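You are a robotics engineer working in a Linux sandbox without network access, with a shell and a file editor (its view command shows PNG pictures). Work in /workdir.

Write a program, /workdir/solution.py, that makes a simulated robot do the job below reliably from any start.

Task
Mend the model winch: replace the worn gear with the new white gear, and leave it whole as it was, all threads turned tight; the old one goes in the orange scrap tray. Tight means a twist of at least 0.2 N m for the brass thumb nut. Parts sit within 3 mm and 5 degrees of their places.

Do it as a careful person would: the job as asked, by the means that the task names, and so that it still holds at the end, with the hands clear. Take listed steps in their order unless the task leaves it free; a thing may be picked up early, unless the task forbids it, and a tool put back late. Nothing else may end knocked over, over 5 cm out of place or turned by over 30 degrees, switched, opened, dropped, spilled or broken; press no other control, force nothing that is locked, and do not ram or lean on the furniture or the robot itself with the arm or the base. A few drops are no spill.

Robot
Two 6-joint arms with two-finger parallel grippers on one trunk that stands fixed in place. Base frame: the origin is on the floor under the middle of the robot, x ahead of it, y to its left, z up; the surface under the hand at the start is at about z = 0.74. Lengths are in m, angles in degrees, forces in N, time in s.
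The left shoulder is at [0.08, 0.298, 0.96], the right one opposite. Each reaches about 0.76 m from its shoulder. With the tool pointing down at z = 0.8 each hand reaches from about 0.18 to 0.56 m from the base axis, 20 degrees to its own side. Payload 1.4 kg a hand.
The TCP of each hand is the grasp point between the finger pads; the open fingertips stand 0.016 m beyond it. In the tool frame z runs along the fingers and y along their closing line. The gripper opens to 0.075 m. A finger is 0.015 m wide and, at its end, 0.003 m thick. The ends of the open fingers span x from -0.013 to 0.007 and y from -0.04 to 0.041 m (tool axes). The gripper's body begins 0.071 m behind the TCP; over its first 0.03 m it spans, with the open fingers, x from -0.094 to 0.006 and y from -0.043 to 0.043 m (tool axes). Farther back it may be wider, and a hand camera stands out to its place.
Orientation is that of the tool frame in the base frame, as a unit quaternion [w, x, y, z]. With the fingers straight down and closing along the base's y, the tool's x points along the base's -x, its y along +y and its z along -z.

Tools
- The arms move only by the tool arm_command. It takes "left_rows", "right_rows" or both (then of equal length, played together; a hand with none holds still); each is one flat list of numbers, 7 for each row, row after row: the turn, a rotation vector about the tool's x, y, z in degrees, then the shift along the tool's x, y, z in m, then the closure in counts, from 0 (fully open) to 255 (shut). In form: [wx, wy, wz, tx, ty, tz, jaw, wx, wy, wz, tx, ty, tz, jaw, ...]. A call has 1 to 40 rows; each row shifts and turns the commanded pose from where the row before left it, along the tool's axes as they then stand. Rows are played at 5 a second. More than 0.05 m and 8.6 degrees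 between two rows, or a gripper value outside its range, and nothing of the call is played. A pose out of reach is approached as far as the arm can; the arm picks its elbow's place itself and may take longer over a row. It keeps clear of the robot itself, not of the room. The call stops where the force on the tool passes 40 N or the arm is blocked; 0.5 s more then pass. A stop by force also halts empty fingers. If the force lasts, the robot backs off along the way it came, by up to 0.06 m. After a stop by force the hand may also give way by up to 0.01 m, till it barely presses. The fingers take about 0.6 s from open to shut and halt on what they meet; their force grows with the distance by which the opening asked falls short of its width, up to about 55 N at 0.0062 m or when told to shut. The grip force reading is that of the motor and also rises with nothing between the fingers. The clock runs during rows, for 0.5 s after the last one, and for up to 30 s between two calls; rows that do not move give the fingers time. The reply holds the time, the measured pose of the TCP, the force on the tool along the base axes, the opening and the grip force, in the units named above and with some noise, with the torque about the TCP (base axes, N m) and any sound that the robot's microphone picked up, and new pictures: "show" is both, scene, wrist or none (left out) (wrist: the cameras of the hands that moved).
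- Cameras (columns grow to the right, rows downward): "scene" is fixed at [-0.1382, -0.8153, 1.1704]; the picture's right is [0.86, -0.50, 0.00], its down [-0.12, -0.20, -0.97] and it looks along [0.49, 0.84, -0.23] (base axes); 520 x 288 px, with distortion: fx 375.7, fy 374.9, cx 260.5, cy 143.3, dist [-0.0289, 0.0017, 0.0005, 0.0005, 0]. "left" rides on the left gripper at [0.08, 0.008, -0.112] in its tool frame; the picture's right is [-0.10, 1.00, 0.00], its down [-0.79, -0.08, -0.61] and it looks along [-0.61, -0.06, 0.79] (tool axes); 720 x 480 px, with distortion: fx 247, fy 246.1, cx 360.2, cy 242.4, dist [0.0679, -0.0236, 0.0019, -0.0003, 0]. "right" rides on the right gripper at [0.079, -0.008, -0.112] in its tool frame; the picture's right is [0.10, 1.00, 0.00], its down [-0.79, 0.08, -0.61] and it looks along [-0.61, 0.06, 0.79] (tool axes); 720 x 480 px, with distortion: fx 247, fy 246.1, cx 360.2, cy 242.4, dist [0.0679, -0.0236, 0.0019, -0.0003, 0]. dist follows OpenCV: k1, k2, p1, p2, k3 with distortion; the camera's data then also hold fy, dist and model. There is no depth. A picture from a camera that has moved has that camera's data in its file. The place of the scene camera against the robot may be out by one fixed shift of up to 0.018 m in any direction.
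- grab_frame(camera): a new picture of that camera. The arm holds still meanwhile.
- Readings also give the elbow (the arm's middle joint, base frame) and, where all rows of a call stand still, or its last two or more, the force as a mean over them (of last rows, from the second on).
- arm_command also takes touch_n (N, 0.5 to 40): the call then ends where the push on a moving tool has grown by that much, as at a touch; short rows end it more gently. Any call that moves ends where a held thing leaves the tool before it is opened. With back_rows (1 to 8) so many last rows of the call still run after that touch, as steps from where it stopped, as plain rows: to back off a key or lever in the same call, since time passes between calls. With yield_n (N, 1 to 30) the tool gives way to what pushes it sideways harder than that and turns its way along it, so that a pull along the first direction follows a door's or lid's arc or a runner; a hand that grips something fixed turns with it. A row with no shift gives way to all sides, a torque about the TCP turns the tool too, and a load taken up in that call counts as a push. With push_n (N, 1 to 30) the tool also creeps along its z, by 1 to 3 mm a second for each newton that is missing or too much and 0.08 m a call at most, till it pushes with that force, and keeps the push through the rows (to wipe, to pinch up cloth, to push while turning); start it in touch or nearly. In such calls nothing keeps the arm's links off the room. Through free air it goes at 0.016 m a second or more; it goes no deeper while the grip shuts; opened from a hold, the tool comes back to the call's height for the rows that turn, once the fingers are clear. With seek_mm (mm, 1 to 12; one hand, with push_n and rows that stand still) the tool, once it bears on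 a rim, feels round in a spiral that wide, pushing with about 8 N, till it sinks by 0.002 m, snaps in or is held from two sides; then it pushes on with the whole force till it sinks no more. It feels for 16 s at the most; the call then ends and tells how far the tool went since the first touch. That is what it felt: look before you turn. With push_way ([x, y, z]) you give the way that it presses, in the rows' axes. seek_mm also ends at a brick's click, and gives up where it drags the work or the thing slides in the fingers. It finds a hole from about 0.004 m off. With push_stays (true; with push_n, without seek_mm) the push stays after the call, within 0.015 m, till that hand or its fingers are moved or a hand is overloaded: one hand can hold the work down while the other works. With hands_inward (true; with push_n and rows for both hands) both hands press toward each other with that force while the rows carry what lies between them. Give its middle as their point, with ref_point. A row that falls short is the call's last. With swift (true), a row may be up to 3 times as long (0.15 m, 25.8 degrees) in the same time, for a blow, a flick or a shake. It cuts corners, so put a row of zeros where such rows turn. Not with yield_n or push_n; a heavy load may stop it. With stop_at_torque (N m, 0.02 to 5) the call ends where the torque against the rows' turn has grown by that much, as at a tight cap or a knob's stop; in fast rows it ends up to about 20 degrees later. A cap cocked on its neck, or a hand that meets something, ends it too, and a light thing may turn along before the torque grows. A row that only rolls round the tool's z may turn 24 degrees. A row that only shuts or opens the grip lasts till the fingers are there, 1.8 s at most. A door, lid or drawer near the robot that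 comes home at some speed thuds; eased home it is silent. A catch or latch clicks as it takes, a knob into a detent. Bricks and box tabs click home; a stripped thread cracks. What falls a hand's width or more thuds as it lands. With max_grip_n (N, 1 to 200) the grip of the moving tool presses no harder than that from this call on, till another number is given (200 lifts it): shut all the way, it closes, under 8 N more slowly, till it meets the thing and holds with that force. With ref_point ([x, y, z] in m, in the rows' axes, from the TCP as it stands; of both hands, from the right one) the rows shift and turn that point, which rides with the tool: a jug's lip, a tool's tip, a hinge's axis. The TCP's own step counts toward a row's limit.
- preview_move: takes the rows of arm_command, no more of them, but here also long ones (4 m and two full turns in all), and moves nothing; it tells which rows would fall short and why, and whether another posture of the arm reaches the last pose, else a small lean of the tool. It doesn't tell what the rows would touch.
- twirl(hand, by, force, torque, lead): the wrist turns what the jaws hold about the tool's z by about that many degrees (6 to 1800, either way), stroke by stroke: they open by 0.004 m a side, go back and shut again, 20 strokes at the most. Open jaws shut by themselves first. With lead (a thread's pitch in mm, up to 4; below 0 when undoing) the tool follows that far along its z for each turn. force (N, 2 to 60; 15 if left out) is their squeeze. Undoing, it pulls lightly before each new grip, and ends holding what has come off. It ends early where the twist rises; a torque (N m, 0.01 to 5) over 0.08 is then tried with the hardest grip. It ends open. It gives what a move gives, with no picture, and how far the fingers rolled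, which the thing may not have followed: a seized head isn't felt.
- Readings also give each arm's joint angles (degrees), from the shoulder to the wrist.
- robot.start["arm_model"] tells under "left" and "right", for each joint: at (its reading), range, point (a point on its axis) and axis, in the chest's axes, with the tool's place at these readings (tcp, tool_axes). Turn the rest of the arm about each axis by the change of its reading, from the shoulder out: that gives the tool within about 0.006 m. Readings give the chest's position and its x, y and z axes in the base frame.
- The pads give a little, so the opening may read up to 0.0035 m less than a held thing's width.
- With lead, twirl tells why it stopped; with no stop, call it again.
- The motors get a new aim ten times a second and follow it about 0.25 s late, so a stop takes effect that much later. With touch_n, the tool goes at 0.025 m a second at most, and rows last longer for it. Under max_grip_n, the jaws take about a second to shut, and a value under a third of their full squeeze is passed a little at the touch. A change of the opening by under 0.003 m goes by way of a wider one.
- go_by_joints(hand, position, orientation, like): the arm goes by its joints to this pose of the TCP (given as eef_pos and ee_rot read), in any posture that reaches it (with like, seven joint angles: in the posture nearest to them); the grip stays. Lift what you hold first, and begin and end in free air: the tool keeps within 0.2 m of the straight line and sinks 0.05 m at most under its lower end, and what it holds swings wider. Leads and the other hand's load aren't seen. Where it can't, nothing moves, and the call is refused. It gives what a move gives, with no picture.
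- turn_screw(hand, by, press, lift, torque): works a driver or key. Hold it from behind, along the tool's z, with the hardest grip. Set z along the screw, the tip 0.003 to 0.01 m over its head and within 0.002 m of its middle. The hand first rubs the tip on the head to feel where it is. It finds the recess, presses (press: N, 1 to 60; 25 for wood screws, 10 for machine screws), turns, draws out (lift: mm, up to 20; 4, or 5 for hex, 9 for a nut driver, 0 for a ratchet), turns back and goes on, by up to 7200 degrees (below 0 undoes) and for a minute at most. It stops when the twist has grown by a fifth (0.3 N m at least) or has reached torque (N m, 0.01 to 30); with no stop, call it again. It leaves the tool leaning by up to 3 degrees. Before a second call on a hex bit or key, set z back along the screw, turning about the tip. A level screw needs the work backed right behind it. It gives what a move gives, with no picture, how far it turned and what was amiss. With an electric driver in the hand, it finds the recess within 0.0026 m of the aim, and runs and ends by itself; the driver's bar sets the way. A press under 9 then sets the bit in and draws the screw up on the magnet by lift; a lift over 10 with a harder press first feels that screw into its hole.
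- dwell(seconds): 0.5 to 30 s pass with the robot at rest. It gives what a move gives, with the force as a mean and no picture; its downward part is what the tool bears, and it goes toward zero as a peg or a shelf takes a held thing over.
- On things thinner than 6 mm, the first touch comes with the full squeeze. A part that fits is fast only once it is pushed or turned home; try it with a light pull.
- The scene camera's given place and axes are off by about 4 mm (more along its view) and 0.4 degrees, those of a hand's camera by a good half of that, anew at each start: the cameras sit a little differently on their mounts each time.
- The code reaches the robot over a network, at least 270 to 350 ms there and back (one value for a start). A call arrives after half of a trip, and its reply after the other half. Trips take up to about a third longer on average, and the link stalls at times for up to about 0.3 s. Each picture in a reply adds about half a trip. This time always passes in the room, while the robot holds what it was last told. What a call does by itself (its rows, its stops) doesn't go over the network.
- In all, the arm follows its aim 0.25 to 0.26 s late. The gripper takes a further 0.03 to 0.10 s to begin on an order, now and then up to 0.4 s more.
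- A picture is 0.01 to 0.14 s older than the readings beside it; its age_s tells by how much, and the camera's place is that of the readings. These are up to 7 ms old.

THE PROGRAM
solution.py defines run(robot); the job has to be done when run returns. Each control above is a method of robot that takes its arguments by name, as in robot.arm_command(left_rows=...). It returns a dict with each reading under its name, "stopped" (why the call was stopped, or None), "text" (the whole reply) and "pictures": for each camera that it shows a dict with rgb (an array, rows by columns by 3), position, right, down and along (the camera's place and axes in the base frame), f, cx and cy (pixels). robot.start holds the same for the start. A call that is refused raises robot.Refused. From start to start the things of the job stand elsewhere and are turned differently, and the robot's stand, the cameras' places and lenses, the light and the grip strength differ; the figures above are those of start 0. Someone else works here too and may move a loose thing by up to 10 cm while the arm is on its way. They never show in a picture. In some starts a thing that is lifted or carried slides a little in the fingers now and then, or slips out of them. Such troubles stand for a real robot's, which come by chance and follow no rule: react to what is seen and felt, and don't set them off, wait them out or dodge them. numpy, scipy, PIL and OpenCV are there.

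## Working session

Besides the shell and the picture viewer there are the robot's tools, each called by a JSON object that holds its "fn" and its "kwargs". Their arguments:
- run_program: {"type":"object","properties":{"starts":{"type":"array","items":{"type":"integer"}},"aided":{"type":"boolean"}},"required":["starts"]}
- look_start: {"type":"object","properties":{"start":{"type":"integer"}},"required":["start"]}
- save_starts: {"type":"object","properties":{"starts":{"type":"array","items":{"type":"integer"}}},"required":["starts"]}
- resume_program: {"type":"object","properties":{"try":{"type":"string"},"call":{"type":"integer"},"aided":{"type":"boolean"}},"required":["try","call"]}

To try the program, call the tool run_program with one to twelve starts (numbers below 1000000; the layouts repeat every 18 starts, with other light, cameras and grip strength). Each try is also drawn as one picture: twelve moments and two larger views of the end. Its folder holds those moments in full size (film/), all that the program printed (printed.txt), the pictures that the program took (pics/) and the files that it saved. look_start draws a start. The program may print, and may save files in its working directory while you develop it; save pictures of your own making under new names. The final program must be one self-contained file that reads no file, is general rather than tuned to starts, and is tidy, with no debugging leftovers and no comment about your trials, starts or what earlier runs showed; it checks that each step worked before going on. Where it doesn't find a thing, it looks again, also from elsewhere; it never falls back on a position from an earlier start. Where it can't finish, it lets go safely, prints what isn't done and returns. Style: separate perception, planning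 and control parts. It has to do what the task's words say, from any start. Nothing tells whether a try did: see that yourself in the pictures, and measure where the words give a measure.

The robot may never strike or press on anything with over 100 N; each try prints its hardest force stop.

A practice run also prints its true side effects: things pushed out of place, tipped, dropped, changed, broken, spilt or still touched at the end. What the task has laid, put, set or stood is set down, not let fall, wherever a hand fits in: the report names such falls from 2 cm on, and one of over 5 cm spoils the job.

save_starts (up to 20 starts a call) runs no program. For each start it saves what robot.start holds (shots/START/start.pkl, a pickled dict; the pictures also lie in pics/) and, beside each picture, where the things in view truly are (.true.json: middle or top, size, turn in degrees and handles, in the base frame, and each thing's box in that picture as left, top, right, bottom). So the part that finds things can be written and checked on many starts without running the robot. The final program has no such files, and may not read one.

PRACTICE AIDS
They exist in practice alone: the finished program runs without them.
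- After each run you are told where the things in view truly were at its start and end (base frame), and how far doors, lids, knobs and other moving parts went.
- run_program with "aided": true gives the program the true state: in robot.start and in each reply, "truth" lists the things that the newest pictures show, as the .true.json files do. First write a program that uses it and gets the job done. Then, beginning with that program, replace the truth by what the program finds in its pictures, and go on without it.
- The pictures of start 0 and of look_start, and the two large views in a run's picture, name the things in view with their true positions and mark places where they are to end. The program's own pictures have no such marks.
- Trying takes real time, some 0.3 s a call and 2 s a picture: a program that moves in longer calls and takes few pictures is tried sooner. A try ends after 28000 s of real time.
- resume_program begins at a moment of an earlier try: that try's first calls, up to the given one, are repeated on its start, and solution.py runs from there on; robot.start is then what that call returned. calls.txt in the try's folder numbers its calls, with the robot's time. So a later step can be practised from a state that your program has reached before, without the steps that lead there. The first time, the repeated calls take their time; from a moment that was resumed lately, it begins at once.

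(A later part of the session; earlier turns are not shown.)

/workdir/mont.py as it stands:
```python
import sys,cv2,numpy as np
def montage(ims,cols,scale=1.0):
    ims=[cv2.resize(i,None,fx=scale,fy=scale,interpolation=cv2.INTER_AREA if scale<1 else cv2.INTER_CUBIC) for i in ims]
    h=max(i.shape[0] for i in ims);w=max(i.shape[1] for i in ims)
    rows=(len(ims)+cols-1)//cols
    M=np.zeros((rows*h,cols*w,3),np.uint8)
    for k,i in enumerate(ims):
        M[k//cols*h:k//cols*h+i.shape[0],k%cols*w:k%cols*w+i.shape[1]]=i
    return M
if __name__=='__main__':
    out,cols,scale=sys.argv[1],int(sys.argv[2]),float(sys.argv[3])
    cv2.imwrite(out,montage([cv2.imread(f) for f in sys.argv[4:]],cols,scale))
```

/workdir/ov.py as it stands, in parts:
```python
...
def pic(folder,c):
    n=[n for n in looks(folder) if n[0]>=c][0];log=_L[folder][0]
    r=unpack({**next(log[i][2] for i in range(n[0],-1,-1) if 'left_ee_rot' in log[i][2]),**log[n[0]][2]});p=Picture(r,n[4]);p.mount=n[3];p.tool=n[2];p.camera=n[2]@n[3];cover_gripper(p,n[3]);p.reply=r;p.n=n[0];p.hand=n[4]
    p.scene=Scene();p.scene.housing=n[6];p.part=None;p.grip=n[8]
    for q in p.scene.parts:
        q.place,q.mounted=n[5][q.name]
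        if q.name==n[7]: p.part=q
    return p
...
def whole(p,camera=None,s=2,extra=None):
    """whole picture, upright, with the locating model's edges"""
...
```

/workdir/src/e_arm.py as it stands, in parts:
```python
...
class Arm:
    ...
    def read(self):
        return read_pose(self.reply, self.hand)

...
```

```bash
cd /workdir; awk '$1>=578 && $1<=636' runs/017_start4/trace.txt | cut -c1-230; awk '$1>=280 && $1<=288' runs/017_start4/trace.txt | cut -c1-230
```

```text
579 1152s = stroke True turns 5.17 rise 1.0 l (0.8 69.3 93.9) y-90 t16 gap 24.5 F[-2.6, 0.2, 0.0] M-0.02
580 1154s STEP 11 put_on_nut second thumb nut
580 1154s take second thumb nut
580 1154s  travel left (-75.2 -129.5 20.6) y-40 t24
583 1160s   look l (-76.7 -129.2 95.2) y-41 t25 gap 44.7 F[2.0, -0.9, -0.2] M0.01 fit 77/81  jump 1.2mm 0.2d
583 1160s  = measure False second (-69.5 -134.3 0.0) y-20.1 t0.0 true(4 -112 0 y-66 t0) 0/80
583 1160s  = measure True second (3.5 -112.3 0.0) y-0.0 t0.0 true(4 -112 0 y-66 t0) 63/81
583 1160s  travel right (-0.3 -122.7 19.6) y70 t40
585 1174s   look r (3.9 -125.1 116.8) y70 t39 gap 44.9 F[0.5, -0.5, 1.6] M-0.03 fit 235/313  jump 2.3mm 1.0d
585 1174s  = measure True second (3.9 -113.2 0.0) y0.0 t0.0 true(4 -112 0 y-66 t0) 72/81
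591 1181s  look r (0.1 -125.1 33.7) y70 t40 gap 44.9 F[0.4, 1.1, -0.1] M-0.03 fit 136/208  jump 2.4mm 0.3d
591 1181s  = measure True second (4.4 -114.3 0.0) y0.0 t0.0 true(4 -112 0 y-66 t0) 44/60
591 1181s  = align [0.76 2.38 0.75] of [2.  2.5 3. ]
598 1188s  look r (0.4 -123.9 18.0) y70 t40 gap 44.9 F[2.3, 1.0, -0.4] M-0.05 fit 41/190 UNLOCATED jump 0.0mm 0.0d
598 1188s  = measure False second (4.4 -114.3 0.0) y0.0 t0.0 true(4 -112 0 y-66 t0) 24/58
602 1192s  look r (0.3 -126.9 19.8) y70 t40 gap 44.9 F[-0.4, -0.2, -0.8] M0.01 fit 125/204  jump 1.9mm 0.2d
602 1192s  = measure False second (4.4 -114.3 0.0) y0.0 t0.0 true(4 -112 0 y-66 t0) 25/58
608 1198s  look r (3.0 -125.1 21.7) y70 t40 gap 44.9 F[2.3, 1.1, -0.2] M0.00 fit 11/171 UNLOCATED jump 0.0mm 0.0d
608 1198s  = measure False second (4.4 -114.3 0.0) y0.0 t0.0 true(4 -112 0 y-66 t0) 6/58
612 1202s  look r (0.5 -124.4 20.7) y70 t40 gap 44.9 F[-1.4, -0.5, 0.0] M0.00 fit 119/204 UNLOCATED jump 0.0mm 0.0d
612 1202s  = measure True second (3.9 -116.2 0.0) y0.0 t0.0 true(4 -112 0 y-66 t0) 31/58
612 1202s  = align [2.2  1.1  0.22] of [1.2 1.4 2. ]
614 1207s  look r (1.5 -124.1 20.6) y70 t40 gap 24.2 F[-0.4, -0.4, 0.4] M0.04 fit 148/216  jump 0.5mm 0.1d
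614 1207s  = measure False second (3.9 -116.2 0.0) y0.0 t0.0 true(4 -112 0 y-66 t0) 11/39
617 1209s  look r (0.4 -124.7 31.0) y70 t40 gap 24.2 F[3.1, 1.4, -1.8] M-0.03 fit 134/223  jump 2.5mm 0.2d second (-0.7 -116.5 6.6) y0.3 t16.3 true(3 -112 11 y-66 t0) 24/51 45/64
617 1209s thread second thumb nut
617 1209s  travel right (-8.2 -74.2 101.3) y38 t56
620 1216s   look r (-8.3 -75.7 116.9) y40 t55 gap 24.2 F[0.7, 0.7, -1.1] M0.01 fit 101/151  jump 5.3mm 1.5d second (-1.0 -63.7 95.3) y-28.8 t1.4 true(1 -66 99 y-95 t15) 38/64 41/65
622 1217s  look r (-8.6 -75.1 115.2) y39 t55 gap 24.2 F[0.6, 0.3, -0.9] M0.04 fit 96/150  jump 0.5mm 0.1d second (-1.1 -62.8 93.7) y-30.0 t0.7 true(1 -66 98 y-96 t15) 38/64 40/65
622 1217s  = align [1.01 1.25 0.72] of [2.  2.5 3. ]
622 1217s  feel_onto_pins (-0.6 -62.0 80.0)
623 1218s   look r (-9.0 -75.0 113.2) y38 t56 gap 24.2 F[0.5, -0.5, 0.2] M0.02 fit 69/151 UNLOCATED jump 0.0mm 0.0d second (-1.3 -62.6 91.9) y-30.4 t0.1 true(1 -66 96 y-96 t16) 39/64 43/66
624 1220s   look r (-8.9 -74.5 113.2) y38 t56 gap 24.2 F[-1.3, -0.5, -1.4] M0.00 fit 32/139 UNLOCATED jump 0.0mm 0.0d second (-1.1 -62.2 91.8) y-30.4 t0.2 true(1 -66 96 y-96 t16) 35/64 43/65
625 1222s   look r (-7.8 -73.7 114.0) y38 t56 gap 24.2 F[-0.5, -0.8, -0.1] M0.00 fit 78/148 UNLOCATED jump 0.0mm 0.0d second (0.1 -61.2 92.8) y-30.3 t0.5 true(2 -65 97 y-96 t16) 36/64 35/63
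626 1224s   look r (-8.9 -74.5 110.2) y38 t56 gap 24.2 F[-2.2, -2.5, -1.3] M0.01 fit 83/151 UNLOCATED jump 0.0mm 0.0d second (-1.1 -62.2 88.8) y-30.4 t0.2 true(1 -66 93 y-96 t16) 38/64 40/65
627 1226s   look r (-7.7 -74.0 110.3) y39 t56 gap 24.2 F[0.0, 0.3, 0.7] M0.01 fit 34/139 UNLOCATED jump 0.0mm 0.0d second (-0.1 -61.4 89.1) y-29.8 t0.4 true(1 -63 93 y-96 t16) 35/64 40/65
628 1228s   look r (-8.3 -74.0 108.9) y38 t56 gap 24.2 F[0.2, -0.3, 0.1] M0.00 fit 87/150 UNLOCATED jump 0.0mm 0.0d second (-0.4 -61.6 87.7) y-30.3 t0.3 true(2 -65 92 y-96 t16) 37/64 39/65
629 1230s   look r (-8.7 -75.1 105.8) y38 t56 gap 24.2 F[-0.6, -1.1, 0.2] M-0.01 fit 77/154 UNLOCATED jump 0.0mm 0.0d second (-1.0 -62.8 84.5) y-30.4 t0.2 true(1 -65 89 y-96 t16) 36/64 33/61
630 1232s   look r (-8.9 -74.8 104.4) y38 t56 gap 24.2 F[-0.4, 0.2, -0.3] M0.00 fit 96/157  jump 0.8mm 0.1d second (-1.2 -62.5 83.0) y-30.3 t0.3 true(1 -65 87 y-96 t15) 36/64 36/61
630 1232s  = feel_onto_pins True
630 1232s  lower (-8.3 -74.4 101.3)
631 1234s   look r (-4.8 -72.7 105.3) y38 t57 gap 24.2 F[-0.2, -0.4, 0.3] M0.02 fit 77/141 UNLOCATED jump 0.0mm 0.0d second (3.3 -60.1 84.3) y-30.3 t1.1 true(5 -62 88 y-96 t17) 36/64 41/65
632 1237s   look r (-5.9 -71.5 105.2) y39 t57 gap 24.2 F[-0.5, -1.5, 0.7] M-0.01 fit 69/147 UNLOCATED jump 0.0mm 0.0d second (2.1 -58.8 84.2) y-30.2 t1.1 true(5 -62 88 y-96 t17) 35/64 41/65
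633 1244s   look r (-7.6 -72.0 105.0) y38 t57 gap 24.2 F[0.3, -0.5, 1.4] M0.02 fit 69/147 UNLOCATED jump 0.0mm 0.0d second (0.1 -59.4 83.9) y-30.0 t0.7 true(2 -62 88 y-96 t17) 35/64 38/65
634 1250s   look r (-7.3 -73.4 104.7) y38 t57 gap 24.2 F[-0.7, 0.5, 1.4] M-0.01 fit 78/145 UNLOCATED jump 0.0mm 0.0d second (0.6 -60.8 83.6) y-30.5 t0.7 true(2 -63 87 y-96 t17) 38/64 38/65
634 1250s  = lower lacks 3.4 r (-7.3 -73.4 104.7) y38 t57 gap 24.2 F[-0.7, 0.5, 1.4] M-0.01
634 1250s  TROUBLE the second thumb nut hangs on its pins
634 1250s free_hands 
634 1250s  set_down second thumb nut
634 1250s   travel right (-67.4 -141.6 21.3) y69 t56
280 557s  look l (-6.3 -59.9 119.3) y-20 t24 gap 25.1 F[-1.8, 1.4, -0.9] M-0.02 fit 91/99  jump 0.6mm 0.1d second (-0.3 -62.0 99.4) y0.0 t0.3 true(0 -62 100 y-45 t0) 49/53 49/55
280 557s set_down second thumb nut
280 557s  travel left (-72.1 -130.9 19.9) y-40 t24
281 559s   look l (-73.1 -128.5 102.2) y-40 t23 gap 25.1 F[-0.6, 0.9, 0.5] M0.02 fit 76/87  jump 1.6mm 0.6d second (-68.3 -132.4 82.2) y-19.6 t1.0 true(-68 -132 83 y-65 t1) 23/53 19/49
281 559s  = measure True white  (-87.5 -74.9 0.0) y8.5 t0.0 true(-87 -75 0 y-81 t0) 98/98
281 559s  = measure True scrap  (17.1 -202.4 0.0) y89.6 t0.0 true(15 -200 0 y-90 t0) 19/40
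284 563s  look l (-70.9 -130.1 44.3) y-40 t25 gap 25.1 F[0.2, -0.4, 0.6] M-0.01 fit 76/88  jump 0.8mm 0.3d second (-65.8 -134.2 24.5) y-20.0 t0.3 true(-66 -134 26 y-65 t1) 43/53 43/54
284 563s  = align [1.4  0.52 0.3 ] of [2.  2.5 3. ]
284 563s  look l (-70.9 -130.1 44.4) y-40 t25 gap 25.1 F[0.2, -0.4, 0.6] M-0.01 fit 76/88  jump 0.0mm 0.0d second (-65.8 -134.2 24.5) y-20.0 t0.3 true(-66 -134 26 y-65 t1) 43/53 43/54
284 563s  = measure True white  (-87.6 -74.9 0.0) y8.5 t0.0 true(-87 -75 0 y-81 t0) 100/100
284 563s  = measure False scrap  (17.1 -202.4 0.0) y89.6 t0.0 true(15 -200 0 y-90 t0) 9/20
284 563s  lower (-72.1 -130.9 19.9)
285 566s   look l (-72.8 -131.1 20.0) y-40 t24 gap 25.1 F[-0.2, -0.3, 0.9] M-0.01 fit 79/92  jump 0.2mm 0.1d second (-67.8 -135.1 0.1) y-20.1 t0.2 true(-68 -135 1 y-65 t0) 47/53 46/52
285 566s  = lower lacks 0.1 l (-72.8 -131.1 20.0) y-40 t24 gap 25.1 F[-0.2, -0.3, 0.9] M-0.01
288 571s  look l (-75.3 -129.4 39.8) y-40 t24 gap 44.9 F[-0.2, -0.3, -0.4] M-0.03 fit 77/85  jump 0.8mm 0.1d
288 571s  = measure True second (-69.4 -134.3 0.0) y-20.1 t0.0 true(-69 -134 0 y-65 t0) 64/81
288 571s STEP 4 lay_aside bearing bar
288 571s take bearing bar
288 571s  travel left (-0.5 7.5 84.6) y-90 t24
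```

```bash
cd /workdir; grep -h UNLOCATED runs/017_start11/trace.txt runs/017_start13/trace.txt runs/017_start4/trace.txt | cut -c1-210; awk '$1>=232 && $1<=242' runs/017_start13/trace.txt | cut -c1-230
```

```text
205 410s   look l (-89.2 168.8 17.8) y-90 t0 gap 27.7 F[-1.3, -1.6, 2.7] M-0.01 fit 28/28 UNLOCATED jump 0.0mm 0.0d bearin (-89.2 166.4 0.5) y0.0 t0.4 true(-89 166 1 y-90 t0) 76/97 82/96
208 415s  look l (-89.1 168.9 36.9) y-90 t0 gap 47.6 F[-0.4, -0.2, 0.5] M0.01 fit 33/33 UNLOCATED jump 0.0mm 0.0d
308 576s  look l (-135.6 -162.7 27.5) y-65 t0 gap 66.4 F[1.2, 1.0, 0.4] M0.02 fit 19/38 UNLOCATED jump 0.0mm 0.0d
313 582s  look l (-134.7 -165.0 26.4) y-65 t0 gap 66.4 F[-0.6, 1.4, -0.3] M0.04 fit 20/38 UNLOCATED jump 0.0mm 0.0d
317 586s  look l (-136.2 -163.8 25.9) y-65 t0 gap 66.4 F[0.2, -0.6, -0.3] M-0.03 fit 34/37 UNLOCATED jump 0.0mm 0.0d
320 590s  look l (-135.8 -164.8 27.9) y-65 t0 gap 66.4 F[-1.6, 1.9, 0.1] M0.02 fit 35/38 UNLOCATED jump 0.0mm 0.0d
322 594s  look l (-135.7 -165.3 27.5) y-65 t0 gap 46.1 F[0.1, 0.5, 2.3] M0.00 fit 22/40 UNLOCATED jump 0.0mm 0.0d
325 597s  look l (-136.8 -164.1 38.8) y-65 t0 gap 46.1 F[0.4, -0.5, -0.8] M0.01 fit 40/43 UNLOCATED jump 0.0mm 0.0d drum (-136.5 -164.1 11.2) y47.8 t0.4 true(-136 -163 13 y-60 t1) 50/60 57/59
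351 648s  look l (-89.3 168.7 30.1) y-90 t0 gap 47.2 F[0.0, -1.0, -0.2] M0.01 fit 30/30 UNLOCATED jump 0.0mm 0.0d
355 653s  look l (-89.2 168.5 17.9) y-90 t0 gap 47.0 F[-0.1, 0.4, 2.1] M0.00 fit 25/25 UNLOCATED jump 0.0mm 0.0d
357 657s  look l (-90.1 168.2 17.6) y-90 t0 gap 27.4 F[-0.9, 0.5, 3.5] M-0.02 fit 27/27 UNLOCATED jump 0.0mm 0.0d
359 660s  look l (-91.8 169.3 28.6) y-90 t0 gap 27.4 F[0.0, -0.6, -1.4] M0.02 fit 30/30 UNLOCATED jump 0.0mm 0.0d bearin (-92.1 167.9 11.0) y-0.2 t0.4 true(-91 167 11 y-90 t0) 79/95 84/95
211 438s  look r (-137.7 168.7 40.7) y90 t16 gap 27.6 F[1.8, 0.1, -0.8] M0.02 fit 36/36 UNLOCATED jump 0.0mm 0.0d bearin (-138.0 174.0 23.1) y0.2 t0.0 true(-138 174 22 y-90 t0) 61/95 62/95
211 438s  look r (-137.7 168.7 40.7) y90 t16 gap 27.6 F[1.8, 0.1, -0.8] M0.02 fit 36/36 UNLOCATED jump 0.0mm 0.0d bearin (-138.0 174.0 23.1) y0.2 t0.0 true(-138 174 22 y-90 t0) 61/95 62/95
212 443s   look r (-138.2 167.5 19.6) y90 t16 gap 27.6 F[-0.2, 0.0, 1.6] M0.01 fit 37/37 UNLOCATED jump 0.0mm 0.0d bearin (-138.5 172.8 2.1) y0.1 t0.0 true(-139 172 2 y-90 t0) 73/95 76/95
213 446s   look r (-138.6 167.7 19.2) y90 t16 gap 27.6 F[-0.5, -2.0, 1.2] M-0.01 fit 36/37 UNLOCATED jump 0.0mm 0.0d bearin (-138.9 173.0 1.7) y0.2 t0.0 true(-139 172 2 y-90 t0) 73/95 75/95
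214 448s   look r (-138.5 167.9 19.3) y90 t16 gap 27.6 F[-1.2, -2.0, 2.4] M0.00 fit 37/38 UNLOCATED jump 0.0mm 0.0d bearin (-138.8 173.1 1.7) y0.2 t0.3 true(-139 172 2 y-90 t0) 73/95 76/95
215 450s   look r (-138.8 168.4 19.1) y90 t16 gap 27.6 F[-1.7, -2.4, 2.4] M-0.02 fit 37/37 UNLOCATED jump 0.0mm 0.0d bearin (-139.0 173.6 1.5) y-0.2 t0.3 true(-139 172 2 y-90 t0) 70/95 75/95
218 456s  look r (-139.9 167.9 36.0) y90 t15 gap 47.8 F[2.7, 4.5, -0.8] M0.02 fit 39/39 UNLOCATED jump 0.0mm 0.0d
347 708s  look r (-139.2 166.8 30.6) y90 t16 gap 47.2 F[-0.1, -0.7, 0.1] M-0.01 fit 39/39 UNLOCATED jump 0.0mm 0.0d
351 713s  look r (-137.6 166.5 18.9) y90 t16 gap 47.1 F[-3.5, -4.0, 2.8] M-0.07 fit 35/35 UNLOCATED jump 0.0mm 0.0d
353 718s  look r (-137.1 168.2 19.5) y90 t16 gap 27.3 F[-0.6, 0.6, 2.0] M-0.01 fit 37/38 UNLOCATED jump 0.0mm 0.0d
357 722s  look r (-136.1 168.0 33.4) y89 t16 gap 27.3 F[2.4, 4.7, -1.8] M-0.05 fit 36/36 UNLOCATED jump 0.0mm 0.0d bearin (-136.3 173.0 13.9) y-0.5 t0.1 true(-139 173 13 y-90 t0) 67/95 70/95
357 678s   look l (11.9 -193.4 84.8) y-39 t40 gap 16.3 F[-1.9, 0.5, -0.2] M0.02 fit 28/31 UNLOCATED jump 0.0mm 0.0d worn g (19.0 -199.4 55.0) y-39.7 t0.5 true(17 -198 56 y-131 t0) 27/85 18/80
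361 683s  look l (9.7 -195.3 57.2) y-40 t40 gap 16.3 F[0.5, 1.1, 0.1] M0.04 fit 19/35 UNLOCATED jump 0.0mm 0.0d worn g (16.6 -201.5 27.5) y-40.5 t0.1 true(15 -200 28 y-131 t0) 26/85 27/85
361 683s  look l (9.7 -195.3 57.2) y-40 t40 gap 16.3 F[0.5, 1.1, 0.1] M0.04 fit 19/35 UNLOCATED jump 0.0mm 0.0d worn g (16.6 -201.5 27.5) y-40.5 t0.1 true(15 -200 28 y-131 t0) 26/85 27/85
362 688s   look l (9.9 -195.5 33.6) y-40 t40 gap 16.3 F[0.8, -0.3, 0.7] M0.03 fit 7/26 UNLOCATED jump 0.0mm 0.0d worn g (16.8 -201.7 3.9) y-40.5 t0.1 true(15 -200 5 y-131 t0) 30/85 34/84
365 693s  look l (8.7 -193.7 49.9) y-40 t40 gap 36.1 F[0.8, 0.2, 0.2] M-0.02 fit 16/30 UNLOCATED jump 0.0mm 0.0d
598 1188s  look r (0.4 -123.9 18.0) y70 t40 gap 44.9 F[2.3, 1.0, -0.4] M-0.05 fit 41/190 UNLOCATED jump 0.0mm 0.0d
608 1198s  look r (3.0 -125.1 21.7) y70 t40 gap 44.9 F[2.3, 1.1, -0.2] M0.00 fit 11/171 UNLOCATED jump 0.0mm 0.0d
612 1202s  look r (0.5 -124.4 20.7) y70 t40 gap 44.9 F[-1.4, -0.5, 0.0] M0.00 fit 119/204 UNLOCATED jump 0.0mm 0.0d
623 1218s   look r (-9.0 -75.0 113.2) y38 t56 gap 24.2 F[0.5, -0.5, 0.2] M0.02 fit 69/151 UNLOCATED jump 0.0mm 0.0d second (-1.3 -62.6 91.9) y-30.4 t0.1 true(1 -66 96 y-96 t16) 39/64 43/66
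624 1220s   look r (-8.9 -74.5 113.2) y38 t56 gap 24.2 F[-1.3, -0.5, -1.4] M0.00 fit 32/139 UNLOCATED jump 0.0mm 0.0d second (-1.1 -62.2 91.8) y-30.4 t0.2 true(1 -66 96 y-96 t16) 35/64 43/65
625 1222s   look r (-7.8 -73.7 114.0) y38 t56 gap 24.2 F[-0.5, -0.8, -0.1] M0.00 fit 78/148 UNLOCATED jump 0.0mm 0.0d second (0.1 -61.2 92.8) y-30.3 t0.5 true(2 -65 97 y-96 t16) 36/64 35/63
626 1224s   look r (-8.9 -74.5 110.2) y38 t56 gap 24.2 F[-2.2, -2.5, -1.3] M0.01 fit 83/151 UNLOCATED jump 0.0mm 0.0d second (-1.1 -62.2 88.8) y-30.4 t0.2 true(1 -66 93 y-96 t16) 38/64 40/65
627 1226s   look r (-7.7 -74.0 110.3) y39 t56 gap 24.2 F[0.0, 0.3, 0.7] M0.01 fit 34/139 UNLOCATED jump 0.0mm 0.0d second (-0.1 -61.4 89.1) y-29.8 t0.4 true(1 -63 93 y-96 t16) 35/64 40/65
628 1228s   look r (-8.3 -74.0 108.9) y38 t56 gap 24.2 F[0.2, -0.3, 0.1] M0.00 fit 87/150 UNLOCATED jump 0.0mm 0.0d second (-0.4 -61.6 87.7) y-30.3 t0.3 true(2 -65 92 y-96 t16) 37/64 39/65
629 1230s   look r (-8.7 -75.1 105.8) y38 t56 gap 24.2 F[-0.6, -1.1, 0.2] M-0.01 fit 77/154 UNLOCATED jump 0.0mm 0.0d second (-1.0 -62.8 84.5) y-30.4 t0.2 true(1 -65 89 y-96 t16) 36/64 33/61
631 1234s   look r (-4.8 -72.7 105.3) y38 t57 gap 24.2 F[-0.2, -0.4, 0.3] M0.02 fit 77/141 UNLOCATED jump 0.0mm 0.0d second (3.3 -60.1 84.3) y-30.3 t1.1 true(5 -62 88 y-96 t17) 36/64 41/65
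632 1237s   look r (-5.9 -71.5 105.2) y39 t57 gap 24.2 F[-0.5, -1.5, 0.7] M-0.01 fit 69/147 UNLOCATED jump 0.0mm 0.0d second (2.1 -58.8 84.2) y-30.2 t1.1 true(5 -62 88 y-96 t17) 35/64 41/65
633 1244s   look r (-7.6 -72.0 105.0) y38 t57 gap 24.2 F[0.3, -0.5, 1.4] M0.02 fit 69/147 UNLOCATED jump 0.0mm 0.0d second (0.1 -59.4 83.9) y-30.0 t0.7 true(2 -62 88 y-96 t17) 35/64 38/65
634 1250s   look r (-7.3 -73.4 104.7) y38 t57 gap 24.2 F[-0.7, 0.5, 1.4] M-0.01 fit 78/145 UNLOCATED jump 0.0mm 0.0d second (0.6 -60.8 83.6) y-30.5 t0.7 true(2 -63 87 y-96 t17) 38/64 38/65
637 1256s    look r (-67.4 -141.8 91.3) y68 t56 gap 24.2 F[2.0, 0.2, -0.6] M-0.02 fit 135/257 UNLOCATED jump 0.0mm 0.0d second (-67.1 -127.3 70.0) y-0.1 t0.4 true(-63 -128 75 y-66 t16) 29/64 29/62
640 1260s   look r (-68.3 -141.1 45.8) y69 t56 gap 24.2 F[-0.2, 0.4, -0.4] M-0.02 fit 73/219 UNLOCATED jump 0.0mm 0.0d second (-67.7 -126.5 24.5) y-0.2 t0.3 true(-62 -128 30 y-65 t16) 30/64 32/65
640 1260s   look r (-68.3 -141.1 45.8) y69 t56 gap 24.2 F[-0.2, 0.4, -0.4] M-0.02 fit 73/219 UNLOCATED jump 0.0mm 0.0d second (-67.7 -126.5 24.5) y-0.2 t0.3 true(-62 -128 30 y-65 t16) 30/64 32/65
641 1264s    look r (-68.1 -140.8 20.5) y68 t56 gap 24.2 F[-0.7, 0.4, -0.8] M0.00 fit 68/207 UNLOCATED jump 0.0mm 0.0d second (-67.5 -126.1 -0.7) y-0.2 t0.3 true(-62 -128 5 y-65 t16) 36/64 38/66
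644 1270s   look r (-68.6 -139.6 44.6) y69 t56 gap 45.4 F[0.4, 0.4, -0.8] M0.03 fit 77/276 UNLOCATED jump 0.0mm 0.0d
234 481s  look r (-0.6 -22.5 113.2) y80 t8 gap 45.6 F[1.8, 1.2, -0.8] M0.01 fit 183/221  jump 1.6mm 0.4d drum (0.2 -17.4 87.3) y0.1 t0.4 true(1 -17 87 y-89 t0) 57/71 66/73
234 481s set_down drum
234 481s  travel right (-59.4 -211.7 25.9) y10 t8
236 486s   look r (-60.3 -210.8 81.8) y10 t8 gap 45.6 F[-1.3, -0.5, -0.9] M0.03 fit 142/171  jump 0.7mm 0.7d drum (-55.3 -209.4 55.9) y-69.6 t0.5 true(-55 -209 58 y-158 t0) 57/71 71/73
236 486s  = measure True second (-46.0 -137.3 0.0) y-40.1 t0.0 true(-45 -136 0 y19 t0) 76/81
236 486s  = measure True scrap  (-144.3 -166.7 0.0) y65.8 t0.0 true(-142 -163 0 y66 t0) 31/40
239 490s  look r (-60.2 -211.4 51.0) y10 t7 gap 45.6 F[-0.3, 0.4, -0.5] M0.00 fit 100/120  jump 1.2mm 0.4d drum (-59.0 -211.5 27.2) y-63.5 t2.9 true(-56 -210 28 y-159 t1) 54/71 71/73
242 493s  look r (-56.8 -211.5 48.1) y10 t10 gap 45.6 F[1.1, 0.7, -0.2] M0.03 fit 103/128  jump 0.7mm 0.1d drum (-54.5 -211.0 24.4) y-63.7 t0.2 true(-52 -210 25 y-159 t2) 71/73 71/73
242 493s  = align [0.55 0.36 0.24] of [2.  2.5 3. ]
242 493s  look r (-56.8 -211.5 48.0) y10 t10 gap 45.6 F[1.1, 0.7, -0.2] M0.03 fit 103/128  jump 0.0mm 0.0d drum (-54.5 -211.1 24.3) y-63.7 t0.2 true(-52 -210 25 y-159 t2) 71/73 71/73
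242 493s  = measure True second (-46.1 -137.4 0.0) y-40.1 t0.0 true(-45 -136 0 y19 t0) 76/81
242 493s  = measure True scrap  (-144.3 -167.0 0.0) y66.0 t0.0 true(-142 -163 0 y66 t0) 30/40
242 493s  lower (-56.8 -211.0 23.7)
```

```bash
cd /workdir; cat > /tmp/a.py <<'E'
exec(open('/workdir/ov.py').read())
ims=[whole(pic('017_start4',c),s=1) for c in (591,598,602,617,620,623)]
cv2.imwrite('v/a.png',montage(ims,2,1))
E
python3 /tmp/a.py
```

```text
(no output)
```

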